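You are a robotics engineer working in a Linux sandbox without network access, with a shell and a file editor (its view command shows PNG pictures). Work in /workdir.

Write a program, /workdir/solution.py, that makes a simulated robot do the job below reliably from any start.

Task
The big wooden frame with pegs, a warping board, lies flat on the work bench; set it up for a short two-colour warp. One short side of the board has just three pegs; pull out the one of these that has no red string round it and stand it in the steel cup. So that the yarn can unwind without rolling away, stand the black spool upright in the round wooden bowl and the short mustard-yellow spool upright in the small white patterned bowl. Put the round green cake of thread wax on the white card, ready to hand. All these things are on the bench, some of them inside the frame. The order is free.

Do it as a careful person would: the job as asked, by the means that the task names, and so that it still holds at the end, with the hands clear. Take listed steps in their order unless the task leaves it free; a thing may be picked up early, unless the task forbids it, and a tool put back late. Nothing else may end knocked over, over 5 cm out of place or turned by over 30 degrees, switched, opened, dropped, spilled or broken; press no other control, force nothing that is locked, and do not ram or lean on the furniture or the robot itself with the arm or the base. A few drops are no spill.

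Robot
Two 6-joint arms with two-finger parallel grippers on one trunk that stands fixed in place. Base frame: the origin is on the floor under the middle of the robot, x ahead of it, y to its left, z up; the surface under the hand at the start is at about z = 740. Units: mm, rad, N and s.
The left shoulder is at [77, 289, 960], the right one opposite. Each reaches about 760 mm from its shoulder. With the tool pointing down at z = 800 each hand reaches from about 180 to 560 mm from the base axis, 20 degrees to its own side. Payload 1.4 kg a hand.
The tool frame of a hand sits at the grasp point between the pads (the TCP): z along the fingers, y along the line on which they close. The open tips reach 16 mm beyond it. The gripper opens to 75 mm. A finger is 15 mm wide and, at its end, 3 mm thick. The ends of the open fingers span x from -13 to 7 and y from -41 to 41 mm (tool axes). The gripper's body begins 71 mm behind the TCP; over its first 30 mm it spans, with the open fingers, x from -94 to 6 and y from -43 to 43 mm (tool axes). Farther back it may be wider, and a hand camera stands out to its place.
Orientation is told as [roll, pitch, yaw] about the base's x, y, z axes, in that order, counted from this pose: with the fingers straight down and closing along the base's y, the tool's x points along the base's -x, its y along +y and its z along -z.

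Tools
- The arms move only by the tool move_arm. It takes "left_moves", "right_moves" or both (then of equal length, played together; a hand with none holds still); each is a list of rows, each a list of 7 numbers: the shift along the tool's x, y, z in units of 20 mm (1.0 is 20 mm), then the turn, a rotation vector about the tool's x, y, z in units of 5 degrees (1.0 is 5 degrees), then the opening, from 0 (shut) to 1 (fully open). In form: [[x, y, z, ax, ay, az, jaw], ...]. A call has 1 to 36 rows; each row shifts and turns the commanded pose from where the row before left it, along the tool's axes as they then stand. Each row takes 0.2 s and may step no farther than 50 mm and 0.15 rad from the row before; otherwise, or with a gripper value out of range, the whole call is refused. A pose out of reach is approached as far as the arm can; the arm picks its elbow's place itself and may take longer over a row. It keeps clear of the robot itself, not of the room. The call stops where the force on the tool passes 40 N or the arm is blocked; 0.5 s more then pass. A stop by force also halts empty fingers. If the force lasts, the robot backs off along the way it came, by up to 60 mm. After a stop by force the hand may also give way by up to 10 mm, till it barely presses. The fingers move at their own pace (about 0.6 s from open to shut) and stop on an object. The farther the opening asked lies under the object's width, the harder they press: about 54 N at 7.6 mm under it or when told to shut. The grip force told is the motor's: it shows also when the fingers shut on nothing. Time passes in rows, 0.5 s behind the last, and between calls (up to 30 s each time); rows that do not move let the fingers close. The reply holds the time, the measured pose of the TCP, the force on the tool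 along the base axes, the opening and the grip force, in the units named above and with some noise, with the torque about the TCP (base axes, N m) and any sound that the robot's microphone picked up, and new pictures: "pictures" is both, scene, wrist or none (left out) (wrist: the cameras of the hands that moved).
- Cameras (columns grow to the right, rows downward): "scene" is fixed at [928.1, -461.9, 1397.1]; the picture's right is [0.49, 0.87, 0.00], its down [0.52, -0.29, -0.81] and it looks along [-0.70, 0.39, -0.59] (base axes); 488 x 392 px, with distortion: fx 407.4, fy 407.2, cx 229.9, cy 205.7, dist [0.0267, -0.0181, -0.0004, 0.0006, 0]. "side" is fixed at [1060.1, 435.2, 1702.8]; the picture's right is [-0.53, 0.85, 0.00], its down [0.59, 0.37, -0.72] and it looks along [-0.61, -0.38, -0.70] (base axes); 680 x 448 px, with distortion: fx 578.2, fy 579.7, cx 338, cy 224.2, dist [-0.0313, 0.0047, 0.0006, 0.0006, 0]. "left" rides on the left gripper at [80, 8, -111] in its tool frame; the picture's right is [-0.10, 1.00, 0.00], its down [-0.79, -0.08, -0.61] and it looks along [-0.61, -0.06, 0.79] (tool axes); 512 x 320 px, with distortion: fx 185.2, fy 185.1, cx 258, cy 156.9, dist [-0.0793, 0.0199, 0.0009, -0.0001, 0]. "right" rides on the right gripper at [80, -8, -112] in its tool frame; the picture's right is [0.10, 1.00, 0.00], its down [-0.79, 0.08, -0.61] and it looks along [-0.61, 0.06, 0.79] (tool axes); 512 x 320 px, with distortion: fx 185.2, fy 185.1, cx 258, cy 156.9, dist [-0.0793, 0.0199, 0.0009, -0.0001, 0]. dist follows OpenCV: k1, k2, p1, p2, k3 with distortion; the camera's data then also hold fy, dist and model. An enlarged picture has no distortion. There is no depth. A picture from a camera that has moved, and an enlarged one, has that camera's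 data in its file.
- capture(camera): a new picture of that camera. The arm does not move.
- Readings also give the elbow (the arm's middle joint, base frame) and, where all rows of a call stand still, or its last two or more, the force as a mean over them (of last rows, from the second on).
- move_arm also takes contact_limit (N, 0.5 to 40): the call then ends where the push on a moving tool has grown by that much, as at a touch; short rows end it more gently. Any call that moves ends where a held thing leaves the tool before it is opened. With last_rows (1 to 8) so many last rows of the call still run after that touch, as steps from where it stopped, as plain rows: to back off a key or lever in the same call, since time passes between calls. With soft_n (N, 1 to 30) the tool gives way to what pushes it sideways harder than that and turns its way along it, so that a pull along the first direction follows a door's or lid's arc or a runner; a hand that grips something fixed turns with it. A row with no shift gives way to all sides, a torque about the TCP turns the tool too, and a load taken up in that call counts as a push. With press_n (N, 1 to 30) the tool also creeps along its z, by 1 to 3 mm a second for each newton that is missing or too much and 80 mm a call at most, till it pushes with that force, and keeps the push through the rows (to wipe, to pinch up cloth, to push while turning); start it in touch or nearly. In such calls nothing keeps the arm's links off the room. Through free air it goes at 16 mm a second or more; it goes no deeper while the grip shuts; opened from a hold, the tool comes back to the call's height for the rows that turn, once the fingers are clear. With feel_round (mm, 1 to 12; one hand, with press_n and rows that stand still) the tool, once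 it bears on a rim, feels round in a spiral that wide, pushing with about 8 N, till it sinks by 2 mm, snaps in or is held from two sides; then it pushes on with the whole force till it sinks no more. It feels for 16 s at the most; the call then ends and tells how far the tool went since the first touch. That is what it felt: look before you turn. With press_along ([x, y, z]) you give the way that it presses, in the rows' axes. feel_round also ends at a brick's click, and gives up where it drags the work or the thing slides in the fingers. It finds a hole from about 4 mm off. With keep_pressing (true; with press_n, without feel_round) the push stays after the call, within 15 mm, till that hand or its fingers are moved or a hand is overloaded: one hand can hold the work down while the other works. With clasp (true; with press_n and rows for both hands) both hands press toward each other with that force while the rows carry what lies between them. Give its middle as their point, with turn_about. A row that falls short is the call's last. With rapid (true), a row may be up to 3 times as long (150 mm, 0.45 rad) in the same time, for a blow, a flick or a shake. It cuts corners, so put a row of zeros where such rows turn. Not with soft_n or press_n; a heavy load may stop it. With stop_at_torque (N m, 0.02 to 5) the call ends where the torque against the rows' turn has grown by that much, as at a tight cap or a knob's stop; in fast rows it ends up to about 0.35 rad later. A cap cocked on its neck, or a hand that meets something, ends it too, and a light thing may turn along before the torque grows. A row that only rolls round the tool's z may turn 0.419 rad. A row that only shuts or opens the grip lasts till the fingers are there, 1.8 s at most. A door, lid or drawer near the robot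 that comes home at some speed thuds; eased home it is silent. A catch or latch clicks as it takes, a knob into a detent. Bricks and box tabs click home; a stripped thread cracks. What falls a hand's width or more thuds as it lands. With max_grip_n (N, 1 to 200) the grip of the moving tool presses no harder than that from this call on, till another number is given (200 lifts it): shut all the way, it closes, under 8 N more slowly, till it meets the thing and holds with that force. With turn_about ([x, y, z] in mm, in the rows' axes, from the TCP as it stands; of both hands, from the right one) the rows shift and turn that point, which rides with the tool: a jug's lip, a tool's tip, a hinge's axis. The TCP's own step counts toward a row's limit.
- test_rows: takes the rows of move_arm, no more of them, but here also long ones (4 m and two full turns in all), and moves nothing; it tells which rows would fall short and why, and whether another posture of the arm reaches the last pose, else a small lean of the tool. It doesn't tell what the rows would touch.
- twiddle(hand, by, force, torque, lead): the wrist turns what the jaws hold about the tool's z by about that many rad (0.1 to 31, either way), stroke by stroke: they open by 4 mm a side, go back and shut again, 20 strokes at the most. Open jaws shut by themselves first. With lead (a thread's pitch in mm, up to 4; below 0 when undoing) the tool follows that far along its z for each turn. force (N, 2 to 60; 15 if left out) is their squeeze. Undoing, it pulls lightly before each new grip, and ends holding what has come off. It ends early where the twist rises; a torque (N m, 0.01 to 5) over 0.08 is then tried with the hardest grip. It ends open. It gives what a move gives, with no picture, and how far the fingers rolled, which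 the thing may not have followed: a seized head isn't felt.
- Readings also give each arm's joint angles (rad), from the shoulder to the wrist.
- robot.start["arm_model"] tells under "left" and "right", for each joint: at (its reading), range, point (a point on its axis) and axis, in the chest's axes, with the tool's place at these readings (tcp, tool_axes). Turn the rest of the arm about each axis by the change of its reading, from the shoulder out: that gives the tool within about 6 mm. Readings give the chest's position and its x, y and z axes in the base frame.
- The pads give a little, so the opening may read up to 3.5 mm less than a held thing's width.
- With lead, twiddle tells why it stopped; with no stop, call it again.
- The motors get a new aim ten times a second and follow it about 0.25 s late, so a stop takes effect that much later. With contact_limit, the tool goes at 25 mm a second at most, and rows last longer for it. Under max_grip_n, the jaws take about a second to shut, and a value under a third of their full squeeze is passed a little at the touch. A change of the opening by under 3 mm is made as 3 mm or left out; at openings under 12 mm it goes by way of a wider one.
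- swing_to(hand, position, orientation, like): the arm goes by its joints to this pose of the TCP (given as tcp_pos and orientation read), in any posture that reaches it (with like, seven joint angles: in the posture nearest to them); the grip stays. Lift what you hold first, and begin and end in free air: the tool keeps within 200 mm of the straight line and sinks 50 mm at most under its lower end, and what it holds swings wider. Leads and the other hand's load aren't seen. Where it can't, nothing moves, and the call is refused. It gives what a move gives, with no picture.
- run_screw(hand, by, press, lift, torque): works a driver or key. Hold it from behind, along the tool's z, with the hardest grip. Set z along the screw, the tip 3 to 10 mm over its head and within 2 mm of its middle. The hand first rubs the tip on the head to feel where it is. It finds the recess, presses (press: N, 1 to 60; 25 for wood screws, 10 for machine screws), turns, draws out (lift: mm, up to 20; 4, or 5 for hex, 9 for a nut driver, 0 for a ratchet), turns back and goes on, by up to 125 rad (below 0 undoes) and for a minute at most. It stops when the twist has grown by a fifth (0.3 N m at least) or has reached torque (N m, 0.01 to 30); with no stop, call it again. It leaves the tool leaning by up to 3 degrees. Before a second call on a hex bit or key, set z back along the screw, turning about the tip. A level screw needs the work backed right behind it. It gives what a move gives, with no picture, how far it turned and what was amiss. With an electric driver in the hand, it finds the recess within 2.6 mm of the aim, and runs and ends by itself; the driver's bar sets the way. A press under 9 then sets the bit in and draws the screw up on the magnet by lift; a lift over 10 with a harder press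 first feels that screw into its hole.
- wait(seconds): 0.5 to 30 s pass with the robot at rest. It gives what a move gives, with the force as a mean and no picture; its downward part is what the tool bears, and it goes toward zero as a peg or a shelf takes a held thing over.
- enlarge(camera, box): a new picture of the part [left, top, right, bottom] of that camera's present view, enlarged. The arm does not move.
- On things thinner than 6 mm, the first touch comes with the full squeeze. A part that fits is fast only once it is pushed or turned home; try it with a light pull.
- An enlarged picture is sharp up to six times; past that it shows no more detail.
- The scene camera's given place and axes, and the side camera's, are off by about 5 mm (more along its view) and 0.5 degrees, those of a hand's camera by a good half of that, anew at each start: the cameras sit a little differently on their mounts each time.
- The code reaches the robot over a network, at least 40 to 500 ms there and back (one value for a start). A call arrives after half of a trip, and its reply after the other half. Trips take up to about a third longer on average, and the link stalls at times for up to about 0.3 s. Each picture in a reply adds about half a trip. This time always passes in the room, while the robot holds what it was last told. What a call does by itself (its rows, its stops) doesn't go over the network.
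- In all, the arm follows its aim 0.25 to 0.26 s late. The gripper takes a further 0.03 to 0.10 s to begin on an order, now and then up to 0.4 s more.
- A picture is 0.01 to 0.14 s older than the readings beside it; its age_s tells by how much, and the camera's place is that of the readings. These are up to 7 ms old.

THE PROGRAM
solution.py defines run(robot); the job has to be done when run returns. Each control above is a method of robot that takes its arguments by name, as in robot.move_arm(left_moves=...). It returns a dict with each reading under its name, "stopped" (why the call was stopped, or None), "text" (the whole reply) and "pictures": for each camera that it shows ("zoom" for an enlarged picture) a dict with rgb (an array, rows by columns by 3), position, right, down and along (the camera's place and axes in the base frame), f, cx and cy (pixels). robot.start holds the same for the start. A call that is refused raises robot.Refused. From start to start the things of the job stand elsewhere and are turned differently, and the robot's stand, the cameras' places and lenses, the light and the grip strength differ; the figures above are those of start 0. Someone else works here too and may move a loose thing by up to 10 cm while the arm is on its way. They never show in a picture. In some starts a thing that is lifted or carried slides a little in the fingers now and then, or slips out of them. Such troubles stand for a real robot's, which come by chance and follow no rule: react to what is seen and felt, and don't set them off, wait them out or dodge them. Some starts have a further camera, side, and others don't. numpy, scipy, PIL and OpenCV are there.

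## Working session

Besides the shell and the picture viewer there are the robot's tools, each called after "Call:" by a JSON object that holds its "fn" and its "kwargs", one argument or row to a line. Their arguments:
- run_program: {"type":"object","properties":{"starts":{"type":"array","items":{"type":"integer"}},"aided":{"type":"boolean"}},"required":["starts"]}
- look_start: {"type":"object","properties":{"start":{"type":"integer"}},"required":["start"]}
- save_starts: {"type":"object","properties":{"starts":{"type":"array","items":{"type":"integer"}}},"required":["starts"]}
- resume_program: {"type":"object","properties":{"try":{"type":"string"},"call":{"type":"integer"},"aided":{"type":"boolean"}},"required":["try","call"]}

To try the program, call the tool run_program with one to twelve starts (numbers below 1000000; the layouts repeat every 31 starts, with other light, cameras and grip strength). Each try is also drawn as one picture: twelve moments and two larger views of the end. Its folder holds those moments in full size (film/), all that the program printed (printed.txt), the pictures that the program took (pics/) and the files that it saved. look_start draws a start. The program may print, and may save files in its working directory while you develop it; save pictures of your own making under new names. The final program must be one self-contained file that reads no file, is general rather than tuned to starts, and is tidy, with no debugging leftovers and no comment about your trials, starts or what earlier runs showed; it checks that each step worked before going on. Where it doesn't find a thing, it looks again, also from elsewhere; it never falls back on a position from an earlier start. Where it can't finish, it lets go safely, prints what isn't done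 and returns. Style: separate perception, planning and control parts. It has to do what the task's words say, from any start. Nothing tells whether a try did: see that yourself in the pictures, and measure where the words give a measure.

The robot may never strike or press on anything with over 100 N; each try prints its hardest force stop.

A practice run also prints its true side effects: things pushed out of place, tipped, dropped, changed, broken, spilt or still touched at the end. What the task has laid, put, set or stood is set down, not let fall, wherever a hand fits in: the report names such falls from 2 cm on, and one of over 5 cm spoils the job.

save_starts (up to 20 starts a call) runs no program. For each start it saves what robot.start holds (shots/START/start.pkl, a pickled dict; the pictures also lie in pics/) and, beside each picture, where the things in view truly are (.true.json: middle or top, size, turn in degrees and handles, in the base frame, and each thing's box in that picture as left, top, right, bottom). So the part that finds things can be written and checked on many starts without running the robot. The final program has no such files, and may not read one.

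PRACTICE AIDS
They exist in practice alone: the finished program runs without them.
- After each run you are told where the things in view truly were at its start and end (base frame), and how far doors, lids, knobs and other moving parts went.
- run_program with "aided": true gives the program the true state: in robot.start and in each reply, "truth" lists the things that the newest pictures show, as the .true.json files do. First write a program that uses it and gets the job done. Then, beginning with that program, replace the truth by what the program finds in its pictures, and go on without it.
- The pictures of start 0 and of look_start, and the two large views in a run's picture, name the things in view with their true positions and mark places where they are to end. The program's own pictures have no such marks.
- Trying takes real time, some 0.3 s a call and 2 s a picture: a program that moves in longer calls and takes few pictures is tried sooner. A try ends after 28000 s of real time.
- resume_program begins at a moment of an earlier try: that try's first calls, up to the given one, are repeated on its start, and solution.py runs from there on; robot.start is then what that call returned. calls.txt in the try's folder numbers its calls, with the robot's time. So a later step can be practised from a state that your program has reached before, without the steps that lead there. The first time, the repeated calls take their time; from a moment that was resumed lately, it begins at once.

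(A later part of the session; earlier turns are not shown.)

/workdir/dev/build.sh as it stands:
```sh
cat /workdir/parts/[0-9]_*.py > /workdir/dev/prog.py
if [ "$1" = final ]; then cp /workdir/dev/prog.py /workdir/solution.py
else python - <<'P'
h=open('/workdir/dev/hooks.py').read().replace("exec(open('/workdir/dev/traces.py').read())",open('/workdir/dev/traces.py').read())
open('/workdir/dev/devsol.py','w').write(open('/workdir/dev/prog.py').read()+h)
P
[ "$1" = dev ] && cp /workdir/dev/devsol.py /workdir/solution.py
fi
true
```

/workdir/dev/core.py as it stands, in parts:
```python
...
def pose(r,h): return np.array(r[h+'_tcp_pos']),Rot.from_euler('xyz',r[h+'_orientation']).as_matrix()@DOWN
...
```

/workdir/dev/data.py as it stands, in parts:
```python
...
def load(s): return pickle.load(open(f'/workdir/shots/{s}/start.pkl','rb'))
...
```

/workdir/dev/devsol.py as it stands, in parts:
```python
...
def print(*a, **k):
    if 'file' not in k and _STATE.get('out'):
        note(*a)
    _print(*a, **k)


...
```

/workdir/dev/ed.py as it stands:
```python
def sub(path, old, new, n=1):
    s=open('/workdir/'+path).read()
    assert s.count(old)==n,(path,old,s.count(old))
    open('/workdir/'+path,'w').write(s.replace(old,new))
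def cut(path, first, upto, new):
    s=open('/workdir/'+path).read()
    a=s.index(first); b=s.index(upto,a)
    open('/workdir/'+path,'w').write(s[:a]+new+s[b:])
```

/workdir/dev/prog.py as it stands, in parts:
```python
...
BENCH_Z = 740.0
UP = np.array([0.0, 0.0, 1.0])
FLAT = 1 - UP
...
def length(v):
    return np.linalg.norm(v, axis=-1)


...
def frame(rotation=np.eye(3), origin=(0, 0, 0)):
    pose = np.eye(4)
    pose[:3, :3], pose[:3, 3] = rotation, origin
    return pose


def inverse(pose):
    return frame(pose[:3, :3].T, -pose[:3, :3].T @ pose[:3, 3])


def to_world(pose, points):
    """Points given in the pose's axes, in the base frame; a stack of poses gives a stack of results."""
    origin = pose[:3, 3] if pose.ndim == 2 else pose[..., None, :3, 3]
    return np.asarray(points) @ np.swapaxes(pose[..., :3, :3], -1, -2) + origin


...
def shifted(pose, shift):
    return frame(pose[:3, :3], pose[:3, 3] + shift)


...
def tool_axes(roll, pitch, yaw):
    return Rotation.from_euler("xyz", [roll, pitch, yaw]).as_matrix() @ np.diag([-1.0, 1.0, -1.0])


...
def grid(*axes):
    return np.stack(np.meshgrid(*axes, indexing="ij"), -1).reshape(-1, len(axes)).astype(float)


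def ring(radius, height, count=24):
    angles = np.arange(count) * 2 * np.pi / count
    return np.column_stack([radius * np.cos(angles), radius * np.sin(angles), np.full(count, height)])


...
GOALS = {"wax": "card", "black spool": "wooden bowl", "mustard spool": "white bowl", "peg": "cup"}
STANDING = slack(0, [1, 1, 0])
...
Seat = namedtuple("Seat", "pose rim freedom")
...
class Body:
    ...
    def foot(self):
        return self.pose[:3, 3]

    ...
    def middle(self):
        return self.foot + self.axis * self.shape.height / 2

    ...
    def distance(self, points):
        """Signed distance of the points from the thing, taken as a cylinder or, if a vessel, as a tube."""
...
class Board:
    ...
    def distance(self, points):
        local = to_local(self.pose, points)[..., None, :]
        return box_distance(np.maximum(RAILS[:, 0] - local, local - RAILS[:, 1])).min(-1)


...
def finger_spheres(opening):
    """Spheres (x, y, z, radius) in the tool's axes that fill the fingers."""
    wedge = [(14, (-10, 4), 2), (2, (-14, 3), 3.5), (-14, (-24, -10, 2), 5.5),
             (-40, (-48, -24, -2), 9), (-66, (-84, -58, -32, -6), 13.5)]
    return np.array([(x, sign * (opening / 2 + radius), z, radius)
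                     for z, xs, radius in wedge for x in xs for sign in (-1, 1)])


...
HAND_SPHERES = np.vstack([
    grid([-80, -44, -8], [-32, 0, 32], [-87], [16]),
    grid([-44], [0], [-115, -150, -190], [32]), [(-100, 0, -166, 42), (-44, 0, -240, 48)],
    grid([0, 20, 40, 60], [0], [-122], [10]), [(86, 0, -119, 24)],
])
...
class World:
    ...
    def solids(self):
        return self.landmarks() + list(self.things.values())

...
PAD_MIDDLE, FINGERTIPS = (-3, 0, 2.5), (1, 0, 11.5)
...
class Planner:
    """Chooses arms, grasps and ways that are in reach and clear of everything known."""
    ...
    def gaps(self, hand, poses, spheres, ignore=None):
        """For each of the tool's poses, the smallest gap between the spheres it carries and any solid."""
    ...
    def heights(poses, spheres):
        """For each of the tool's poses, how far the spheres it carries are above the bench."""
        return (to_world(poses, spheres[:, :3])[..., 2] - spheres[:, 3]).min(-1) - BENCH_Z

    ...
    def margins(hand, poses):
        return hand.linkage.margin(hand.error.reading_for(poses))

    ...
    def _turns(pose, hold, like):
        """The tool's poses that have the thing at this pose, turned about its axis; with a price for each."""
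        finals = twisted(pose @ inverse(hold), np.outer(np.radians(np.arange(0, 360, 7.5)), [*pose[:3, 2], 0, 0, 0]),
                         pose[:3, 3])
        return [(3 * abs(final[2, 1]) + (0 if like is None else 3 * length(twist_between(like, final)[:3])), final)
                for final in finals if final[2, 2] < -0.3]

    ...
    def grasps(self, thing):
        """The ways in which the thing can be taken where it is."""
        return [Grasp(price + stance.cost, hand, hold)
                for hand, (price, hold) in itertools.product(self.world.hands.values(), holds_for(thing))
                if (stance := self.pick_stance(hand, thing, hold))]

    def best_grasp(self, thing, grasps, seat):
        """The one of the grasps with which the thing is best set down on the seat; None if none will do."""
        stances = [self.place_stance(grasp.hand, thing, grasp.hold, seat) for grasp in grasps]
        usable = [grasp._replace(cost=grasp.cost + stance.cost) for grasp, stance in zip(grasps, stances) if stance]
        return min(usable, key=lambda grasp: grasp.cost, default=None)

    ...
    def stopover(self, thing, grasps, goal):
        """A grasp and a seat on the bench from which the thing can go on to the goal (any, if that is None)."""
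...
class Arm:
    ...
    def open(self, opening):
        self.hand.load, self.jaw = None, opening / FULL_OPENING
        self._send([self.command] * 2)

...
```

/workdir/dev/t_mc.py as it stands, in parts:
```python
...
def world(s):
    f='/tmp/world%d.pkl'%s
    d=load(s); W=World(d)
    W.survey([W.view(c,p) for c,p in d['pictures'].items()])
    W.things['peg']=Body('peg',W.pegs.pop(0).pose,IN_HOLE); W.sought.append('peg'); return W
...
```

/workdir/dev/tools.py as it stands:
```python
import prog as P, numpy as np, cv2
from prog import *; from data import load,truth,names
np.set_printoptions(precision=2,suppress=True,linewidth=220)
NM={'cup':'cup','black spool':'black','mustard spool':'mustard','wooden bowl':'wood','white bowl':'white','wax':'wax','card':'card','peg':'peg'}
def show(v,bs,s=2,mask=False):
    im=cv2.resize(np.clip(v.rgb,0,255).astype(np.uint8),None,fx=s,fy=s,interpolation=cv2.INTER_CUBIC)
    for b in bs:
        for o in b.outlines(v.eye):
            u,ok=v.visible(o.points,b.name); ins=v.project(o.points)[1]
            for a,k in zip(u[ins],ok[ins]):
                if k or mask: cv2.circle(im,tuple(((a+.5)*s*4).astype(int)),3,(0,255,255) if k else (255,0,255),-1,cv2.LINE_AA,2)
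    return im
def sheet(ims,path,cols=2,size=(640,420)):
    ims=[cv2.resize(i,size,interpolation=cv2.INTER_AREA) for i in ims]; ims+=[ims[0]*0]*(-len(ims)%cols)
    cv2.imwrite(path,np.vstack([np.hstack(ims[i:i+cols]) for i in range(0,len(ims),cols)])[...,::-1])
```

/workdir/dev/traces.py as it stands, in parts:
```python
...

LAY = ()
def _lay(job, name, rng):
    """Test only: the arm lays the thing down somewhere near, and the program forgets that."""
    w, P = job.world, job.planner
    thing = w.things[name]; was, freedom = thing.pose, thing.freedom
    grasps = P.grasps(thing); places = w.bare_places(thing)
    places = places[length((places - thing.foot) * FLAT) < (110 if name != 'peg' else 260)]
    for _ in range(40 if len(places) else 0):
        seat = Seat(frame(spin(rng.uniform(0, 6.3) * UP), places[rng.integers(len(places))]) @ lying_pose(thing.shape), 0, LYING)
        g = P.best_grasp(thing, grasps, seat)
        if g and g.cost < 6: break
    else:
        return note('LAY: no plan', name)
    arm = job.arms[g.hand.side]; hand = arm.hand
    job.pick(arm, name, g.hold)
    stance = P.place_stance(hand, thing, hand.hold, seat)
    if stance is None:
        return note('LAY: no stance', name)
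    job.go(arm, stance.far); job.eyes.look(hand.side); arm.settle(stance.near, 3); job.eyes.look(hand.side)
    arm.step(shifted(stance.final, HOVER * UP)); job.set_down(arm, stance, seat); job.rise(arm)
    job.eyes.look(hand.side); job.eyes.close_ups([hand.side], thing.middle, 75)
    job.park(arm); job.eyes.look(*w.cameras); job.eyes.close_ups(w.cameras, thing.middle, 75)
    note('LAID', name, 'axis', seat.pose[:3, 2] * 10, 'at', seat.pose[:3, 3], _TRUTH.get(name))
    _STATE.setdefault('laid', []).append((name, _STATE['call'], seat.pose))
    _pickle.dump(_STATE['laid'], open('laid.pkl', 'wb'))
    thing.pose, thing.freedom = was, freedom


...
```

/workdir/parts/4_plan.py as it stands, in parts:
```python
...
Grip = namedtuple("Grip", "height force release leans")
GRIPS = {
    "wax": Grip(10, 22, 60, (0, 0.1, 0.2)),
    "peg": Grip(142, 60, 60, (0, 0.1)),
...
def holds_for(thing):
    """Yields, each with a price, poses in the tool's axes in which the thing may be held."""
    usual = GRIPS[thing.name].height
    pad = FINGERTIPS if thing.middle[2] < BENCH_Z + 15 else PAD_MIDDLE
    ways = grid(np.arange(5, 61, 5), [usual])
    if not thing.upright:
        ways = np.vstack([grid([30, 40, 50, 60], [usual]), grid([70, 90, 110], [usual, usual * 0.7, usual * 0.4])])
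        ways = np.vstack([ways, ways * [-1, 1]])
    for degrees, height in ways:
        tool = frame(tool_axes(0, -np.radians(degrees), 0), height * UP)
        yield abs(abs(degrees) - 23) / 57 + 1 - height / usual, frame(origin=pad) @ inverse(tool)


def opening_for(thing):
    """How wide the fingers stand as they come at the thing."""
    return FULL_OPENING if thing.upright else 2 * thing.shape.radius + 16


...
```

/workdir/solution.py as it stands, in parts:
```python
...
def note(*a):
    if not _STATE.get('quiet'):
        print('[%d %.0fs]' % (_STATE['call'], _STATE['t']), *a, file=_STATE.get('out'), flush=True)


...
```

Call:
{"fn": "run_program", "kwargs": {
  "starts": [402,404,15,211,228,412,413,414],
  "aided": true
}}

```text
start 402: the program ran to its end; ended at 257 s after 172 calls; force stops 0; side effects: none; picture: runs/023_start402/film.png
truly, at the start (base frame, mm): idle peg middle [430.0, -94.0, 863.0], turned -90.0 degrees; steel cup top [410.0, 150.0, 744.0], turned -90.0 degrees; yarn spool middle [420.0, 310.0, 797.0], turned -90.0 degrees; wooden bowl top [550.0, 240.0, 747.0], turned -90.0 degrees; yarn spool middle [332.0, -251.0, 779.0], turned -117.0 degrees; patterned bowl top [445.0, -202.0, 744.0], turned -91.0 degrees; wax cake middle [470.0, 50.0, 748.0], turned -90.0 degrees; warp card middle [560.0, 120.0, 740.0], turned -86.0 degrees; steel cup middle [410.0, 150.0, 798.0], turned -90.0 degrees; wooden bowl middle [550.0, 240.0, 770.0], turned -90.0 degrees; patterned bowl middle [445.0, -202.0, 768.0], turned -91.0 degrees; warping board middle [565.0, 345.0, 776.0], turned -90.0 degrees; zero key middle [612.0, -451.0, 775.0], slid to -0.0 (shut 0.0, open 4.0); end counter middle [600.0, -470.0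, 757.0], turned -90.0 degrees; count key middle [612.0, -485.0, 775.0], slid to -0.0 (shut 0.0, open 4.0); old warp slip middle [565.0, -25.0, 740.0], its own corners [[533.0, 41.0, 740.0], [522.0, -85.0, 740.0], [597.0, -92.0, 740.0], [608.0, 35.0, 740.0]], 100% lying open
truly, at the end (base frame, mm): idle peg middle [411.0, 150.0, 832.0], turned -67.0 degrees; steel cup top [410.0, 150.0, 744.0], turned -90.0 degrees; yarn spool middle [552.0, 237.0, 803.0], turned -98.0 degrees; wooden bowl top [550.0, 240.0, 747.0], turned -90.0 degrees; yarn spool middle [444.0, -200.0, 782.0], turned 176.0 degrees; patterned bowl top [445.0, -202.0, 744.0], turned -91.0 degrees; wax cake middle [562.0, 119.0, 749.0], turned -111.0 degrees; warp card middle [560.0, 120.0, 740.0], turned -86.0 degrees; steel cup middle [410.0, 150.0, 798.0], turned -90.0 degrees; patterned bowl middle [445.0, -202.0, 768.0], turned -91.0 degrees; warping board middle [565.0, 345.0, 776.0], turned -90.0 degrees; start ring middle [528.0, 487.0, 743.0], turned -90.0 degrees; wooden bowl middle [550.0, 240.0, 770.0], turned -90.0 degrees; zero key middle [612.0, -451.0, 775.0], slid to -0.0 (shut 0.0, open 4.0); end counter middle [600.0, -470.0, 757.0], turned -90.0 degrees; count key middle [612.0, -485.0, 775.0], slid to -0.0 (shut 0.0, open 4.0)
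truly, parts that move: zero key slides from 0 (shut) to 4 (open) mm: -0 at the start, -0 to -0 on the way, -0 at the end; count key slides from 0 (shut) to 4 (open) mm: -0 at the start, -0 to -0 on the way, -0 at the end; tool drawer slides from 0 (shut) to 300 (open) mm: 0 at the start, 0 to 0 on the way, 0 at the end
undone [] cpu 35 calls 172 wax [ 2. -1.] t0 bla [ 2. -3.] t0 mus [-1.  2.] t0 peg [1. 0.] t0

start 404: the program ran to its end; ended at 237 s after 161 calls; force stops 0; side effects: none; picture: runs/023_start404/film.png
truly, at the start (base frame, mm): idle peg middle [430.0, -144.0, 863.0], turned -90.0 degrees; steel cup top [410.0, 100.0, 744.0], turned -90.0 degrees; yarn spool middle [420.0, 260.0, 797.0], turned -90.0 degrees; wooden bowl top [550.0, 190.0, 747.0], turned -90.0 degrees; yarn spool middle [358.0, -245.0, 779.0], turned 26.0 degrees; patterned bowl top [372.0, -353.0, 744.0], turned -110.0 degrees; wax cake middle [470.0, 0.0, 748.0], turned -90.0 degrees; warp card middle [560.0, 70.0, 740.0], turned -86.0 degrees; steel cup middle [410.0, 100.0, 798.0], turned -90.0 degrees; patterned bowl middle [372.0, -353.0, 768.0], turned -110.0 degrees; wooden bowl middle [550.0, 190.0, 770.0], turned -90.0 degrees; warping board middle [565.0, 295.0, 776.0], turned -90.0 degrees; zero key middle [612.0, -501.0, 775.0], slid to -0.0 (shut 0.0, open 4.0); end counter middle [600.0, -520.0, 757.0], turned -90.0 degrees; count key middle [612.0, -535.0, 775.0], slid to -0.0 (shut 0.0, open 4.0); spare peg middle [615.0, 293.0, 753.0], turned -90.0 degrees
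truly, at the end (base frame, mm): idle peg middle [413.0, 99.0, 832.0], turned -69.0 degrees; steel cup top [410.0, 100.0, 744.0], turned -90.0 degrees; yarn spool middle [552.0, 188.0, 803.0], turned -97.0 degrees; wooden bowl top [550.0, 190.0, 747.0], turned -90.0 degrees; yarn spool middle [372.0, -352.0, 782.0], turned 42.0 degrees; patterned bowl top [372.0, -353.0, 744.0], turned -110.0 degrees; wax cake middle [561.0, 67.0, 749.0], turned -120.0 degrees; warp card middle [560.0, 71.0, 740.0], turned -86.0 degrees; patterned bowl middle [372.0, -353.0, 768.0], turned -110.0 degrees; start ring middle [528.0, 437.0, 743.0], turned -90.0 degrees; idle peg middle [362.0, 743.0, 840.0], turned -90.0 degrees; steel cup middle [410.0, 100.0, 798.0], turned -90.0 degrees; warping board middle [564.0, 295.0, 776.0], turned -90.0 degrees; idle peg middle [431.0, 743.0, 841.0], turned -90.0 degrees; zero key middle [612.0, -501.0, 775.0], slid to -0.0 (shut 0.0, open 4.0); end counter middle [600.0, -520.0, 757.0], turned -90.0 degrees
truly, parts that move: zero key slides from 0 (shut) to 4 (open) mm: -0 at the start, -0 to -0 on the way, -0 at the end; count key slides from 0 (shut) to 4 (open) mm: -0 at the start, -0 to -0 on the way, -0 at the end; tool drawer slides from 0 (shut) to 300 (open) mm: 0 at the start, 0 to 0 on the way, 0 at the end
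undone [] cpu 31 calls 161 wax [ 1. -4.] t0 bla [ 2. -2.] t0 mus [0. 1.] t0 peg [ 3. -1.] t0

start 15: the program ran to its end; ended at 274 s after 220 calls; force stops 0; side effects: none; picture: runs/023_start15/film.png
truly, at the start (base frame, mm): idle peg middle [480.0, -194.0, 863.0], turned -90.0 degrees; steel cup top [460.0, 50.0, 744.0], turned -90.0 degrees; yarn spool middle [470.0, 210.0, 797.0], turned -90.0 degrees; wooden bowl top [600.0, 140.0, 747.0], turned -90.0 degrees; yarn spool middle [324.0, -408.0, 779.0], turned -60.0 degrees; patterned bowl top [477.0, -416.0, 744.0], turned 64.0 degrees; wax cake middle [520.0, -50.0, 748.0], turned -90.0 degrees; warp card middle [610.0, 20.0, 740.0], turned -86.0 degrees; steel cup middle [460.0, 50.0, 798.0], turned -90.0 degrees; patterned bowl middle [477.0, -416.0, 768.0], turned 64.0 degrees; tool drawer middle [486.0, -268.0, 626.0], slid to 0.0 (shut 0.0, open 300.0); end peg middle [687.0, -195.0, 866.0], turned -90.0 degrees; wooden bowl middle [600.0, 140.0, 770.0], turned -90.0 degrees; old warp slip middle [615.0, -125.0, 740.0], its own corners [[583.0, -59.0, 740.0], [572.0, -185.0, 740.0], [647.0, -192.0, 740.0], [658.0, -65.0, 740.0]], 100% lying open; pencil middle [650.0, -215.0, 744.0], turned -2.0 degrees; warping board middle [615.0, 245.0, 776.0], turned -90.0 degrees
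truly, at the end (base frame, mm): idle peg middle [461.0, 53.0, 832.0], turned -58.0 degrees; steel cup top [460.0, 50.0, 744.0], turned -90.0 degrees; yarn spool middle [602.0, 137.0, 803.0], turned -90.0 degrees; wooden bowl top [600.0, 140.0, 747.0], turned -90.0 degrees; yarn spool middle [476.0, -415.0, 782.0], turned -51.0 degrees; patterned bowl top [477.0, -416.0, 744.0], turned 65.0 degrees; wax cake middle [453.0, -12.0, 748.0], turned -95.0 degrees; warp card middle [610.0, 20.0, 740.0], turned -86.0 degrees; patterned bowl middle [477.0, -416.0, 768.0], turned 65.0 degrees; idle peg middle [412.0, 693.0, 840.0], turned -90.0 degrees; idle peg middle [481.0, 693.0, 841.0], turned -90.0 degrees; start ring middle [578.0, 387.0, 743.0], turned -90.0 degrees; shuttle drawer middle [486.0, 407.0, 626.0], slid to 0.0 (shut 0.0, open 300.0); warping board middle [614.0, 245.0, 776.0], turned -90.0 degrees; steel cup middle [460.0, 50.0, 798.0], turned -90.0 degrees; tool drawer middle [486.0, -268.0, 626.0], slid to 0.0 (shut 0.0, open 300.0)
truly, parts that move: tool drawer slides from 0 (shut) to 300 (open) mm: 0 at the start, 0 to 0 on the way, 0 at the end; shuttle drawer slides from 0 (shut) to 300 (open) mm: 0 at the start, 0 to 0 on the way, 0 at the end; zero key slides from 0 (shut) to 4 (open) mm: -0 at the start, -0 to -0 on the way, -0 at the end; count key slides from 0 (shut) to 4 (open) mm: -0 at the start, -0 to -0 on the way, -0 at the end
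Setback: the wax has no room.
Setback: the wax is not where it was.
Setback: the wax cannot be taken.
Setback: the wax cannot be taken.
Setback: the wax cannot be taken.
Setback: the wax cannot be taken.
Setback: the wax cannot be taken.
Setback: the wax cannot be taken.
Setback: the wax cannot be taken.
Setback: the wax cannot be taken.
Setback: the wax cannot be taken.
Setback: the wax cannot be taken.
Setback: the wax cannot be taken.
Setback: the wax cannot be taken.
Setback: the wax cannot be taken.
Not done: the wax is not at the card.
undone ['wax'] cpu 59 calls 220 wax [-157.  -32.] t0 bla [ 2. -3.] t0 mus [-1.  1.] t0 peg [1. 3.] t0

start 211: the program ran to its end; ended at 281 s after 169 calls; force stops 0; side effects: none; picture: runs/023_start211/film.png
truly, at the start (base frame, mm): idle peg middle [480.0, -94.0, 863.0], turned -90.0 degrees; steel cup top [460.0, 150.0, 744.0], turned -90.0 degrees; yarn spool middle [470.0, 310.0, 797.0], turned -90.0 degrees; wooden bowl top [600.0, 240.0, 747.0], turned -90.0 degrees; yarn spool middle [354.0, -230.0, 779.0], turned 68.0 degrees; patterned bowl top [495.0, -287.0, 744.0], turned -40.0 degrees; wax cake middle [520.0, 50.0, 748.0], turned -90.0 degrees; warp card middle [610.0, 120.0, 740.0], turned -86.0 degrees; steel cup middle [460.0, 150.0, 798.0], turned -90.0 degrees; patterned bowl middle [495.0, -287.0, 768.0], turned -40.0 degrees; wooden bowl middle [600.0, 240.0, 770.0], turned -90.0 degrees; end counter middle [650.0, -470.0, 757.0], turned -90.0 degrees; count key middle [662.0, -485.0, 775.0], slid to -0.0 (shut 0.0, open 4.0); warping board middle [615.0, 345.0, 776.0], turned -90.0 degrees
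truly, at the end (base frame, mm): idle peg middle [466.0, 148.0, 832.0], turned -68.0 degrees; steel cup top [460.0, 150.0, 744.0], turned -90.0 degrees; yarn spool middle [602.0, 239.0, 803.0], turned -98.0 degrees; wooden bowl top [600.0, 240.0, 747.0], turned -90.0 degrees; yarn spool middle [492.0, -286.0, 782.0], turned 54.0 degrees; patterned bowl top [495.0, -287.0, 744.0], turned -40.0 degrees; wax cake middle [613.0, 114.0, 749.0], turned -113.0 degrees; warp card middle [612.0, 119.0, 740.0], turned -86.0 degrees; patterned bowl middle [495.0, -287.0, 768.0], turned -40.0 degrees; steel cup middle [460.0, 150.0, 798.0], turned -90.0 degrees; start ring middle [578.0, 487.0, 743.0], turned -90.0 degrees; warping board middle [614.0, 345.0, 776.0], turned -90.0 degrees; wooden bowl middle [600.0, 240.0, 770.0], turned -90.0 degrees; shuttle drawer middle [487.0, 507.0, 626.0], slid to 0.0 (shut 0.0, open 300.0); idle peg middle [412.0, 793.0, 840.0], turned -90.0 degrees
truly, parts that move: count key slides from 0 (shut) to 4 (open) mm: -0 at the start, -0 to -0 on the way, -0 at the end; shuttle drawer slides from 0 (shut) to 300 (open) mm: 0 at the start, 0 to 0 on the way, 0 at the end; tool drawer slides from 0 (shut) to 300 (open) mm: 0 at the start, 0 to 0 on the way, 0 at the end; zero key slides from 0 (shut) to 4 (open) mm: -0 at the start, -0 to -0 on the way, -0 at the end
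undone [] cpu 33 calls 169 wax [ 1. -5.] t0 bla [ 2. -1.] t0 mus [-3.  1.] t0 peg [ 6. -2.] t0

start 228: the program ran to its end; ended at 306 s after 176 calls; force stops 0; side effects: none; picture: runs/023_start228/film.png
truly, at the start (base frame, mm): idle peg middle [430.0, -144.0, 863.0], turned -90.0 degrees; steel cup top [410.0, 100.0, 744.0], turned -90.0 degrees; yarn spool middle [420.0, 260.0, 797.0], turned -90.0 degrees; wooden bowl top [550.0, 190.0, 747.0], turned -90.0 degrees; yarn spool middle [367.0, -380.0, 779.0], turned 9.0 degrees; patterned bowl top [360.0, -265.0, 744.0], turned -86.0 degrees; wax cake middle [470.0, 0.0, 748.0], turned -90.0 degrees; warp card middle [560.0, 70.0, 740.0], turned -86.0 degrees; steel cup middle [410.0, 100.0, 798.0], turned -90.0 degrees; patterned bowl middle [360.0, -265.0, 768.0], turned -86.0 degrees; wooden bowl middle [550.0, 190.0, 770.0], turned -90.0 degrees; zero key middle [612.0, -501.0, 775.0], slid to -0.0 (shut 0.0, open 4.0); end counter middle [600.0, -520.0, 757.0], turned -90.0 degrees; old warp slip middle [565.0, -75.0, 740.0], its own corners [[533.0, -9.0, 740.0], [522.0, -135.0, 740.0], [597.0, -142.0, 740.0], [608.0, -15.0, 740.0]], 100% lying open; count key middle [612.0, -535.0, 775.0], slid to -0.0 (shut 0.0, open 4.0); warping board middle [565.0, 295.0, 776.0], turned -90.0 degrees
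truly, at the end (base frame, mm): idle peg middle [414.0, 98.0, 832.0], turned -67.0 degrees; steel cup top [410.0, 100.0, 744.0], turned -90.0 degrees; yarn spool middle [551.0, 188.0, 803.0], turned -98.0 degrees; wooden bowl top [550.0, 190.0, 747.0], turned -90.0 degrees; yarn spool middle [359.0, -264.0, 782.0], turned 31.0 degrees; patterned bowl top [360.0, -265.0, 744.0], turned -86.0 degrees; wax cake middle [562.0, 67.0, 749.0], turned -112.0 degrees; warp card middle [560.0, 71.0, 740.0], turned -86.0 degrees; patterned bowl middle [360.0, -265.0, 768.0], turned -86.0 degrees; start ring middle [528.0, 437.0, 743.0], turned -90.0 degrees; steel cup middle [410.0, 100.0, 798.0], turned -90.0 degrees; idle peg middle [362.0, 743.0, 840.0], turned -90.0 degrees; warping board middle [564.0, 295.0, 776.0], turned -90.0 degrees; idle peg middle [431.0, 743.0, 841.0], turned -90.0 degrees; wooden bowl middle [550.0, 190.0, 770.0], turned -90.0 degrees; zero key middle [612.0, -501.0, 775.0], slid to -0.0 (shut 0.0, open 4.0)
truly, parts that move: zero key slides from 0 (shut) to 4 (open) mm: -0 at the start, -0 to -0 on the way, -0 at the end; count key slides from 0 (shut) to 4 (open) mm: -0 at the start, -0 to -0 on the way, -0 at the end; shuttle drawer slides from 0 (shut) to 300 (open) mm: 0 at the start, 0 to 0 on the way, 0 at the end; tool drawer slides from 0 (shut) to 300 (open) mm: 0 at the start, 0 to 0 on the way, 0 at the end
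undone [] cpu 31 calls 176 wax [ 2. -4.] t0 bla [ 1. -2.] t0 mus [-1.  1.] t0 peg [ 4. -2.] t0

start 412: the program ran to its end; ended at 228 s after 155 calls; force stops 0; side effects: none; picture: runs/023_start412/film.png
truly, at the start (base frame, mm): idle peg middle [430.0, -194.0, 863.0], turned -90.0 degrees; steel cup top [410.0, 50.0, 744.0], turned -90.0 degrees; yarn spool middle [420.0, 210.0, 797.0], turned -90.0 degrees; wooden bowl top [550.0, 140.0, 747.0], turned -90.0 degrees; yarn spool middle [352.0, -370.0, 779.0], turned 47.0 degrees; patterned bowl top [457.0, -331.0, 744.0], turned -88.0 degrees; wax cake middle [470.0, -50.0, 748.0], turned -90.0 degrees; warp card middle [560.0, 20.0, 740.0], turned -86.0 degrees; steel cup middle [410.0, 50.0, 798.0], turned -90.0 degrees; patterned bowl middle [457.0, -331.0, 768.0], turned -88.0 degrees; end peg middle [637.0, -195.0, 866.0], turned -90.0 degrees; old warp slip middle [565.0, -125.0, 740.0], its own corners [[533.0, -59.0, 740.0], [522.0, -185.0, 740.0], [597.0, -192.0, 740.0], [608.0, -65.0, 740.0]], 100% lying open; pencil middle [600.0, -215.0, 744.0], turned -2.0 degrees; wooden bowl middle [550.0, 140.0, 770.0], turned -90.0 degrees; tool drawer middle [436.0, -268.0, 626.0], slid to 0.0 (shut 0.0, open 300.0); turning peg middle [706.0, -195.0, 872.0], turned -90.0 degrees
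truly, at the end (base frame, mm): idle peg middle [412.0, 52.0, 832.0], turned -67.0 degrees; steel cup top [410.0, 50.0, 744.0], turned -90.0 degrees; yarn spool middle [553.0, 137.0, 803.0], turned -90.0 degrees; wooden bowl top [550.0, 140.0, 747.0], turned -90.0 degrees; yarn spool middle [454.0, -330.0, 782.0], turned 54.0 degrees; patterned bowl top [457.0, -331.0, 744.0], turned -88.0 degrees; wax cake middle [560.0, 18.0, 749.0], turned -111.0 degrees; warp card middle [558.0, 19.0, 740.0], turned -86.0 degrees; patterned bowl middle [457.0, -331.0, 768.0], turned -88.0 degrees; idle peg middle [362.0, 693.0, 840.0], turned -90.0 degrees; start ring middle [528.0, 387.0, 743.0], turned -90.0 degrees; idle peg middle [431.0, 693.0, 841.0], turned -90.0 degrees; warping board middle [564.0, 245.0, 776.0], turned -90.0 degrees; steel cup middle [410.0, 50.0, 798.0], turned -90.0 degrees; tool drawer middle [436.0, -268.0, 626.0], slid to 0.0 (shut 0.0, open 300.0); zero key middle [612.0, -551.0, 775.0], slid to -0.0 (shut 0.0, open 4.0)
truly, parts that move: tool drawer slides from 0 (shut) to 300 (open) mm: 0 at the start, 0 to 0 on the way, 0 at the end; shuttle drawer slides from 0 (shut) to 300 (open) mm: 0 at the start, 0 to 0 on the way, 0 at the end; zero key slides from 0 (shut) to 4 (open) mm: -0 at the start, -0 to -0 on the way, -0 at the end; count key slides from 0 (shut) to 4 (open) mm: -0 at the start, -0 to -0 on the way, -0 at the end
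undone [] cpu 32 calls 155 wax [ 2. -1.] t0 bla [ 3. -3.] t0 mus [-3.  1.] t0 peg [2. 2.] t0

start 413: the program ran to its end; ended at 238 s after 169 calls; force stops 0; side effects: none; picture: runs/023_start413/film.png
truly, at the start (base frame, mm): idle peg middle [380.0, -144.0, 863.0], turned -90.0 degrees; steel cup top [360.0, 100.0, 744.0], turned -90.0 degrees; yarn spool middle [370.0, 260.0, 797.0], turned -90.0 degrees; wooden bowl top [500.0, 190.0, 747.0], turned -90.0 degrees; yarn spool middle [272.0, -310.0, 779.0], turned -71.0 degrees; patterned bowl top [395.0, -310.0, 744.0], turned 22.0 degrees; wax cake middle [420.0, 0.0, 748.0], turned -90.0 degrees; warp card middle [510.0, 70.0, 740.0], turned -86.0 degrees; steel cup middle [360.0, 100.0, 798.0], turned -90.0 degrees; patterned bowl middle [395.0, -310.0, 768.0], turned 22.0 degrees; end peg middle [587.0, -145.0, 866.0], turned -90.0 degrees; wooden bowl middle [500.0, 190.0, 770.0], turned -90.0 degrees; old warp slip middle [515.0, -75.0, 740.0], its own corners [[483.0, -9.0, 740.0], [472.0, -135.0, 740.0], [547.0, -142.0, 740.0], [558.0, -15.0, 740.0]], 100% lying open; pencil middle [550.0, -165.0, 744.0], turned -2.0 degrees; turning peg middle [656.0, -145.0, 872.0], turned -90.0 degrees; warping board middle [515.0, 295.0, 776.0], turned -90.0 degrees
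truly, at the end (base frame, mm): idle peg middle [363.0, 98.0, 832.0], turned -66.0 degrees; steel cup top [360.0, 100.0, 744.0], turned -90.0 degrees; yarn spool middle [502.0, 188.0, 803.0], turned -97.0 degrees; wooden bowl top [500.0, 190.0, 747.0], turned -90.0 degrees; yarn spool middle [395.0, -309.0, 782.0], turned -71.0 degrees; patterned bowl top [395.0, -310.0, 744.0], turned 22.0 degrees; wax cake middle [511.0, 69.0, 749.0], turned -121.0 degrees; warp card middle [510.0, 70.0, 740.0], turned -86.0 degrees; patterned bowl middle [395.0, -310.0, 768.0], turned 22.0 degrees; start ring middle [478.0, 437.0, 743.0], turned -90.0 degrees; warping board middle [515.0, 295.0, 776.0], turned -90.0 degrees; steel cup middle [360.0, 100.0, 798.0], turned -90.0 degrees; idle peg middle [312.0, 743.0, 840.0], turned -90.0 degrees; zero key middle [562.0, -501.0, 775.0], slid to -0.0 (shut 0.0, open 4.0); end counter middle [550.0, -520.0, 757.0], turned -90.0 degrees; count key middle [562.0, -535.0, 775.0], slid to -0.0 (shut 0.0, open 4.0)
truly, parts that move: tool drawer slides from 0 (shut) to 300 (open) mm: 0 at the start, 0 to 0 on the way, 0 at the end; zero key slides from 0 (shut) to 4 (open) mm: -0 at the start, -0 to -0 on the way, -0 at the end; shuttle drawer slides from 0 (shut) to 300 (open) mm: 0 at the start, 0 to 0 on the way, 0 at the end; count key slides from 0 (shut) to 4 (open) mm: -0 at the start, -0 to -0 on the way, -0 at the end
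undone [] cpu 35 calls 169 wax [ 1. -1.] t0 bla [ 2. -2.] t0 mus [0. 1.] t0 peg [ 3. -2.] t0

start 414: the program ran to its end; ended at 234 s after 164 calls; force stops 0; side effects: none; picture: runs/023_start414/film.png
truly, at the start (base frame, mm): idle peg middle [430.0, -144.0, 863.0], turned -90.0 degrees; steel cup top [410.0, 100.0, 744.0], turned -90.0 degrees; yarn spool middle [420.0, 260.0, 797.0], turned -90.0 degrees; wooden bowl top [550.0, 190.0, 747.0], turned -90.0 degrees; yarn spool middle [367.0, -380.0, 779.0], turned 9.0 degrees; patterned bowl top [360.0, -265.0, 744.0], turned -86.0 degrees; wax cake middle [470.0, 0.0, 748.0], turned -90.0 degrees; warp card middle [560.0, 70.0, 740.0], turned -86.0 degrees; steel cup middle [410.0, 100.0, 798.0], turned -90.0 degrees; wooden bowl middle [550.0, 190.0, 770.0], turned -90.0 degrees; patterned bowl middle [360.0, -265.0, 768.0], turned -86.0 degrees; warping board middle [565.0, 295.0, 776.0], turned -90.0 degrees; old warp slip middle [565.0, -75.0, 740.0], its own corners [[533.0, -9.0, 740.0], [522.0, -135.0, 740.0], [597.0, -142.0, 740.0], [608.0, -15.0, 740.0]], 100% lying open; spare peg middle [615.0, 293.0, 753.0], turned -90.0 degrees; spare peg middle [615.0, 323.0, 753.0], turned -90.0 degrees; peg tray middle [615.0, 325.0, 754.0], turned -90.0 degrees
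truly, at the end (base frame, mm): idle peg middle [415.0, 98.0, 832.0], turned -64.0 degrees; steel cup top [410.0, 100.0, 744.0], turned -90.0 degrees; yarn spool middle [555.0, 188.0, 803.0], turned -97.0 degrees; wooden bowl top [550.0, 190.0, 747.0], turned -90.0 degrees; yarn spool middle [362.0, -263.0, 782.0], turned 31.0 degrees; patterned bowl top [360.0, -265.0, 744.0], turned -86.0 degrees; wax cake middle [562.0, 68.0, 749.0], turned -113.0 degrees; warp card middle [560.0, 70.0, 740.0], turned -86.0 degrees; patterned bowl middle [360.0, -265.0, 768.0], turned -86.0 degrees; start ring middle [528.0, 437.0, 743.0], turned -90.0 degrees; steel cup middle [410.0, 100.0, 798.0], turned -90.0 degrees; warping board middle [564.0, 295.0, 776.0], turned -90.0 degrees; idle peg middle [431.0, 743.0, 841.0], turned -90.0 degrees; wooden bowl middle [550.0, 190.0, 770.0], turned -90.0 degrees; zero key middle [612.0, -501.0, 775.0], slid to -0.0 (shut 0.0, open 4.0); end counter middle [600.0, -520.0, 757.0], turned -90.0 degrees
truly, parts that move: zero key slides from 0 (shut) to 4 (open) mm: -0 at the start, -0 to -0 on the way, -0 at the end; tool drawer slides from 0 (shut) to 300 (open) mm: 0 at the start, 0 to 0 on the way, 0 at the end; count key slides from 0 (shut) to 4 (open) mm: -0 at the start, -0 to -0 on the way, -0 at the end
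undone [] cpu 31 calls 164 wax [ 2. -2.] t0 bla [ 5. -2.] t0 mus [2. 2.] t0 peg [ 5. -2.] t0
```

```bash
cd /workdir/dev; export OMP_NUM_THREADS=1; cat t_mc.py; grep -n "wax has no room" -B6 -A8 ../runs/023_start15/trace.txt | cut -c1-170
```

```text
from tools import *; import sys,time,pickle,os,collections
def world(s):
    f='/tmp/world%d.pkl'%s
    d=load(s); W=World(d)
    W.survey([W.view(c,p) for c,p in d['pictures'].items()])
    W.things['peg']=Body('peg',W.pegs.pop(0).pose,IN_HOLE); W.sought.append('peg'); return W
if __name__=='__main__':
  rng=np.random.default_rng(int(sys.argv[3]) if len(sys.argv)>3 else 0); C=collections.Counter(); T=[]
  for s in eval(sys.argv[1]):
    W=world(s); PL=Planner(W); edge=W.board.pose[0,3]-100
    for n,mode in eval(sys.argv[2]):
        th=W.things[n]; old=th.pose,th.freedom; g=W.things[GOALS[n]]
        for _ in range(200):
            a=rng.uniform(0,6.283); d=np.array([np.cos(a),np.sin(a),0]); p=(old[0][:3,3] if n!='peg' else old[0][:3,3]+rng.uniform(0,1)*(g.foot-old[0][:3,3]))*FLAT+BENCH_Z*UP+d*rng.uniform(50,100)
            if mode=='lie':
                th.pose=frame(spin((a+rng.normal(0,0.3))*UP),p+d*25)@lying_pose(th.shape); th.freedom=LYING
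            else: th.pose=frame(origin=p)
            sp=placed(th.pose,th.spheres())
            if sp[:,0].min()>edge+10 and (n!='peg' or W.board.distance(sp[:,:3]+30*UP).min()>10) and all((o.distance(sp[:,:3])-sp[:,3]).min()>(3 if mode=='lie' else 12) for o in W.solids() if o is not th and o.name!='card'): break
        t0=time.process_time(); G=PL.grasps(th); r=PL.best_grasp(th,G,g.seat); res='direct'
        if not r:
            r=PL.stopover(th,G,g); res='stop' if r else 'NONE'
        dt=time.process_time()-t0; T.append(dt)
        C[n[:3],mode,res]+=1
        if res=='NONE': print(s,n[:3],th.middle[:2].round(),th.axis.round(1),len(G),len(W.bare_places(th)),'gap %.0f'%min((o.distance(sp[:,:3])-sp[:,3]).min() for o in W.solids() if o is not th and o.name!='card'),'%.0fs'%dt)
        th.pose,th.freedom=old
  print(sorted(C.items()),np.percentile(T,[50,90,100]))
11-[8 26s] look left,scene  cpu 0.4  sight bla,car,cup,mus,wax,whi,woo | 
12-[8 26s] pegs True [3.7 6.8 1.9 1.4 6.8 6.9 1.7]
13-[14 26s] redness [[0.04, 0.09], [1.05, 0.06], [0.94, 1.32]]
14-[14 26s] ==== transfer ('wax',)
15-[16 32s] travel left [475.5 -33.1 885. ] h-22 t19 off [0.7 0.5 4.3]
16-[17 32s] look left  cpu 0.2  sight car,cup,peg,wax,whi,woo | 
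17:[17 32s] Setback: the wax has no room.
18-[22 35s] look left,right,scene  cpu 0.6  sight bla,car,cup,mus,peg,wax,whi,woo | 
19-[22 35s] ==== transfer ('wax',)
20-[24 42s] travel left [250. 400. 985.] h0 t0 off [ 0.9 -0.4 -1.8]
21-[25 47s] travel right [472.1 -80.8 885. ] h45 t29 off [ 1.6 -1.3  7.6]
22-[26 47s] look right  cpu 0.3  sight car,cup,wax,woo | woode [ 3.4  4.5 -0. ] tilt 0/0
23-[28 52s] settle [487.9 -64.9 796.8] h45 t29 off [-0.4  0.7 -2.6] [-0.1  0.1  0.3] lag [-3.2 -1.3  0.8]
24-[29 52s] look right  cpu 0.2  sight car,woo | wax [ 66.9 -37.4   0.5] tilt 0/0 woode [ 2.1  4.3 -0. ] tilt 0/0
25-[30 52s] look right,scene  cpu 0.7  sight bla,car,cup,mus,peg,wax,whi,woo | 
```

```bash
cd /workdir/dev; export OMP_NUM_THREADS=1; cat > t_mc2.py <<'P'
"""Moved things close to other things: is there a plan?"""
from t_mc import *
def cached(s):
    f='/tmp/w%d.pkl'%s
    if not os.path.exists(f): pickle.dump(world(s),open(f,'wb'))
    return pickle.load(open(f,'rb'))
if __name__=='__main__':
  rng=np.random.default_rng(1); C=collections.Counter(); T=[]
  for s in eval(sys.argv[1]):
    W=cached(s); PL=Planner(W); edge=W.board.pose[0,3]-100
    for n in eval(sys.argv[2]):
        th=W.things[n]; old=th.pose; g=W.things[GOALS[n]]
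        for _ in range(2000):
            a=rng.uniform(0,6.283); th.pose=shifted(old,np.array([np.cos(a),np.sin(a),0])*rng.uniform(30,100))
            pts=to_world(th.pose,np.vstack([ring(th.shape.radius,h,24) for h in np.linspace(5,th.shape.height,4)]))
            gap,near=min((o.distance(pts).min(),o.name) for o in W.solids() if o is not th and o.name!='card')
            inside=any(length((o.foot-th.foot)*FLAT)<o.shape.radius for o in W.things.values() if o is not th and o.name not in('card','peg'))
            if pts[:,0].min()>edge+10 and 4<gap<30 and not inside: break
        else:
            th.pose=old; continue
        t0=time.process_time(); G=PL.grasps(th); r=PL.best_grasp(th,G,g.seat); res='direct'
        if not r:
            r=PL.stopover(th,G,g); res='stop' if r else 'NONE'; r=r and r[0]
        dt=time.process_time()-t0; T.append(dt)
        C[n[:3],res]+=1
        if res=='NONE': print(s,n[:3],th.middle[:2].round(),len(G),near,'gap %.0f'%gap,'%.0fs'%dt,flush=True)
        th.pose=old
  print(sorted(C.items()),np.percentile(T,[50,90,100]))
P
(timeout 570 python t_mc2.py "[0,1,2,3,4,15]" "['wax']*10+['mustard spool']*6+['black spool']*4" > /tmp/a.txt 2>&1 &); timeout 570 python t_mc2.py "[5,6,7,8,9,10]" "['wax']*10+['mustard spool']*6+['black spool']*4"; sleep 20; cat /tmp/a.txt
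```

```text
5 wax [325.   7.] 0 frame gap 7 1s
6 wax [376. -29.] 0 frame gap 13 1s
7 wax [379.  12.] 0 frame gap 13 1s
7 wax [385.  32.] 0 cup gap 15 1s
8 wax [375.  28.] 0 frame gap 13 1s
8 wax [394.  35.] 0 cup gap 12 1s
9 wax [382. -43.] 0 frame gap 11 1s
9 wax [378. -46.] 0 frame gap 8 1s
10 wax [341.  33.] 0 cup gap 14 1s
10 wax [340.  41.] 0 cup gap 7 1s
10 wax [327.  18.] 0 frame gap 13 1s
[(('bla', 'direct'), 24), (('mus', 'direct'), 36), (('wax', 'NONE'), 11), (('wax', 'direct'), 45), (('wax', 'stop'), 4)] [1.15 1.53 7.7 ]
0 wax [325.   3.] 0 frame gap 7 1s
1 wax [378.  23.] 0 frame gap 12 1s
1 wax [381.  15.] 0 frame gap 15 1s
2 wax [381.  50.] 0 cup gap 8 1s
2 wax [462.  89.] 0 cup gap 5 1s
2 wax [375.  23.] 0 frame gap 13 1s
3 wax [376.  28.] 0 frame gap 13 1s
3 wax [395.  35.] 0 cup gap 11 1s
4 wax [380.   3.] 0 frame gap 10 1s
4 wax [377.   1.] 0 frame gap 7 1s
15 wax [527.  20.] 0 cup gap 22 1s
15 wax [528.  22.] 0 cup gap 23 1s
15 wax [442. -15.] 0 cup gap 14 1s
15 wax [527.  43.] 0 cup gap 17 1s
15 wax [502.  -4.] 0 cup gap 17 1s
15 wax [441.  -7.] 0 cup gap 7 1s
[(('bla', 'direct'), 24), (('mus', 'direct'), 36), (('wax', 'NONE'), 16), (('wax', 'direct'), 39), (('wax', 'stop'), 5)] [1.08 1.48 6.84]
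```

```bash
cd /workdir/dev; export OMP_NUM_THREADS=1; python - <<'P'
from ed import *
p='parts/4_plan.py'
sub(p,'''    ways = grid(np.arange(5, 61, 5), [usual])
''','''    ways = grid(np.arange(-30 if thing.name == "wax" else 5, 61, 5), [usual])
''',1)
sub(p,'''        yield abs(abs(degrees) - 23) / 57 + 1 - height / usual, frame(origin=pad) @ inverse(tool)''','''        slant = degrees if thing.upright else abs(degrees)
        yield abs(slant - 23) / 57 + 1 - height / usual, frame(origin=pad) @ inverse(tool)''',1)
P
sh build.sh; (timeout 570 python t_mc2.py "[0,1,2,3,4,15]" "['wax']*10" > /tmp/a.txt 2>&1 &); timeout 570 python t_mc2.py "[5,6,7,8,9,10]" "['wax']*10"; sleep 20; cat /tmp/a.txt
```

```text
6 wax [461.  33.] 0 cup gap 4 1s
6 wax [475.  38.] 0 cup gap 17 1s
7 wax [376.  25.] 0 frame gap 11 2s
9 wax [392. -12.] 0 cup gap 8 2s
[(('wax', 'NONE'), 4), (('wax', 'direct'), 50), (('wax', 'stop'), 6)] [ 1.86  2.93 10.57]
2 wax [372.  36.] 0 frame gap 10 2s
4 wax [391.  34.] 0 cup gap 8 2s
15 wax [515.  33.] 0 cup gap 7 1s
```

```bash
cd /workdir/dev; export OMP_NUM_THREADS=1; cat /tmp/a.txt | tail -3; cat > t_mc3.py <<'P'
from t_mc2 import *
cases=[(6,461,33),(6,475,38),(7,376,25),(9,392,-12),(2,372,36),(4,391,34),(15,515,33),(15,453,-12)]
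for s,x,y in cases:
    W=cached(s); PL=Planner(W); th=W.things['wax']; th.pose=frame(origin=[x,y,BENCH_Z]); print(s,'rel cup',(th.foot-W.things['cup'].foot)[:2].round(),'cup',W.things['cup'].foot[:2].round())
    for op in (75,56):
      best=[]
      for h in W.hands.values():
        for deg in range(-40,61,5):
            hold=frame(origin=FINGERTIPS)@inverse(frame(tool_axes(0,-np.radians(deg),0),10*UP))
            F=np.array([f for _,f in PL._turns(th.pose,hold,None)])
            N=F.copy(); N[:,:3,3]-=42*F[:,:3,2]; A=F.copy(); A[:,2,3]+=40
            m=np.min([PL.margins(h,P) for P in (F,N,A)],0)
            g=np.min([np.minimum(PL.gaps(h,P,HAND_SPHERES),PL.heights(P,HAND_SPHERES)) for P in (F,N,A)],0)
            f=np.min([PL.gaps(h,P,finger_spheres(op),th) for P in (F,N,A)],0)
            for k in np.flatnonzero(m>0.06): best.append((round(min(g[k],f[k]),1),h.side,deg,k*7.5,round(g[k]),round(f[k]),round(m[k],2)))
      print('  ',op,*[' '.join(map(str,b))+' |' for b in sorted(best)[::-1][:3]])
P
python t_mc3.py
```

```text
4 wax [391.  34.] 0 cup gap 8 2s
15 wax [515.  33.] 0 cup gap 7 1s
[(('wax', 'NONE'), 3), (('wax', 'direct'), 45), (('wax', 'stop'), 12)] [ 1.77  8.14 11.73]
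6 rel cup [ 55. -18.] cup [406.  51.]
   75 2.7 right -5 300.0 10 3 0.18 | 2.5 right -10 300.0 15 3 0.2 | 2.4 right -15 300.0 19 2 0.2 |
   56 4.8 left 0 15.0 5 7 0.11 | 3.6 right -5 300.0 10 4 0.18 | 3.5 right -10 300.0 15 3 0.2 |
6 rel cup [ 69. -13.] cup [406.  51.]
   75 3.0 left 5 307.5 4 3 0.12 | 2.9 left -5 45.0 12 3 0.15 | 2.8 right -10 292.5 19 3 0.15 |
   56 8.2 right -10 292.5 19 8 0.15 | 8.0 right -15 292.5 26 8 0.2 | 7.9 right -20 292.5 28 8 0.24 |
7 rel cup [-33. -71.] cup [409.  96.]
   75 -0.9 right -15 322.5 17 -1 0.41 | -1.0 right -20 322.5 24 -1 0.36 | -1.0 right -25 322.5 30 -1 0.29 |
   56 7.5 right -25 330.0 23 7 0.12 | 5.8 right -20 330.0 17 6 0.23 | 4.9 right -15 322.5 17 5 0.41 |
9 rel cup [-23. -57.] cup [415.  45.]
   75 -2.1 right -20 300.0 8 -2 0.54 | -2.2 right -25 300.0 6 -2 0.57 | -2.3 right -30 300.0 3 -2 0.6 |
   56 1.7 right -10 300.0 14 2 0.47 | 1.5 right -15 300.0 13 2 0.5 | 1.4 right -20 300.0 8 1 0.54 |
2 rel cup [-34. -71.] cup [406. 107.]
   75 -0.9 right -15 322.5 17 -1 0.42 | -1.0 right -20 322.5 23 -1 0.37 | -1.1 right -25 322.5 29 -1 0.3 |
   56 7.3 right -25 330.0 22 7 0.13 | 5.4 right -20 330.0 16 5 0.24 | 4.8 right -15 322.5 17 5 0.42 |
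4 rel cup [-22. -57.] cup [413.  91.]
   75 -1.7 right -20 300.0 8 -2 0.4 | -1.8 right -25 300.0 6 -2 0.43 | -1.9 right -30 300.0 3 -2 0.46 |
   56 1.9 right -10 300.0 15 2 0.34 | 1.9 left -10 300.0 15 2 0.13 | 1.8 right -15 300.0 13 2 0.37 |
15 rel cup [ 57. -18.] cup [458.  51.]
   75 -2.9 left 10 322.5 -3 6 0.09 | -3.7 right -25 277.5 25 -4 0.18 | -3.7 right -30 277.5 15 -4 0.19 |
   56 -2.9 left 10 322.5 -3 2 0.09 | -3.4 right -30 277.5 15 -3 0.19 | -3.4 right -35 277.5 -2 -3 0.2 |
15 rel cup [ -5. -63.] cup [458.  51.]
   75 11.8 right -10 300.0 14 12 0.38 | 11.6 right -15 300.0 19 12 0.37 | 11.5 right -20 300.0 19 11 0.36 |
   56 11.9 right -10 300.0 14 12 0.38 | 11.8 right -15 300.0 19 12 0.37 | 11.6 right -20 300.0 19 12 0.36 |
```

```bash
cd /workdir/dev; export OMP_NUM_THREADS=1; python - <<'P'
from ed import *
p='parts/4_plan.py'
sub(p,'''    ways = grid(np.arange(-30 if thing.name == "wax" else 5, 61, 5), [usual])
''','''    ways = grid(np.arange(5, 61, 5) if thing.shape.tall else np.arange(-30, 41, 5), [usual])
''',1)
sub(p,'''FULL_OPENING if thing.upright else 2 * thing.shape.radius + 16''','''FULL_OPENING if thing.upright and thing.shape.tall else 2 * thing.shape.radius + 18''',1)
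sub(p,'"wax": Grip(10, 22, 60,','"wax": Grip(10, 22, 56,',1)
P
sh build.sh; (timeout 570 python t_mc2.py "[0,1,2,3,4,15]" "['wax']*10" > /tmp/a.txt 2>&1 &); timeout 570 python t_mc2.py "[5,6,7,8,9,10]" "['wax']*10"; sleep 45; cat /tmp/a.txt
```

```text
[(('wax', 'direct'), 49), (('wax', 'stop'), 11)] [1.68 7.55 9.77]
15 wax [515.  33.] 0 cup gap 7 1s
[(('wax', 'NONE'), 1), (('wax', 'direct'), 45), (('wax', 'stop'), 14)] [1.55 6.26 9.6 ]
```

```bash
cd /workdir/dev; export OMP_NUM_THREADS=1; python - <<'P'
from ed import *
sub('dev/traces.py','''        g = P.best_grasp(thing, grasps, seat)
        if g and g.cost < 6: break
''','''        if name == 'wax':
            for _ in range(5000):
                a = rng.uniform(0, 6.3); p = thing.foot + rng.uniform(30, 100) * np.array([np.cos(a), np.sin(a), 0])
                pts = p + np.vstack([ring(18.6, h, 24) for h in (5, 16)])
                if 9 < min(o.distance(pts).min() for o in (w.board, w.things['cup'])) < 18 and length(p - w.things['cup'].foot) > 40: break
            seat = Seat(frame(origin=p), 0, STANDING)
            thing.pose = seat.pose; tilts = [np.degrees(np.arctan2(-g.hold[0, 2], -g.hold[2, 2])) for g in P.grasps(thing)]; thing.pose = was
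            note('LAY tilts', np.round(tilts))
            if not tilts or max(tilts) > 1: continue
        g = P.best_grasp(thing, grasps, seat)
        if g and g.cost < (9 if name == 'wax' else 6): break
''',1)
P
python - <<'P'
from prog import *
hold=frame(origin=FINGERTIPS)@inverse(frame(tool_axes(0,-np.radians(20),0),10*UP)); print(np.degrees(np.arctan2(-hold[0,2],-hold[2,2])))
P
cd ..; sh dev/build.sh dev;  sed -i "s/^LAY = ()/LAY = ('wax',)/" solution.py
```

```text
19.999999999999996
```

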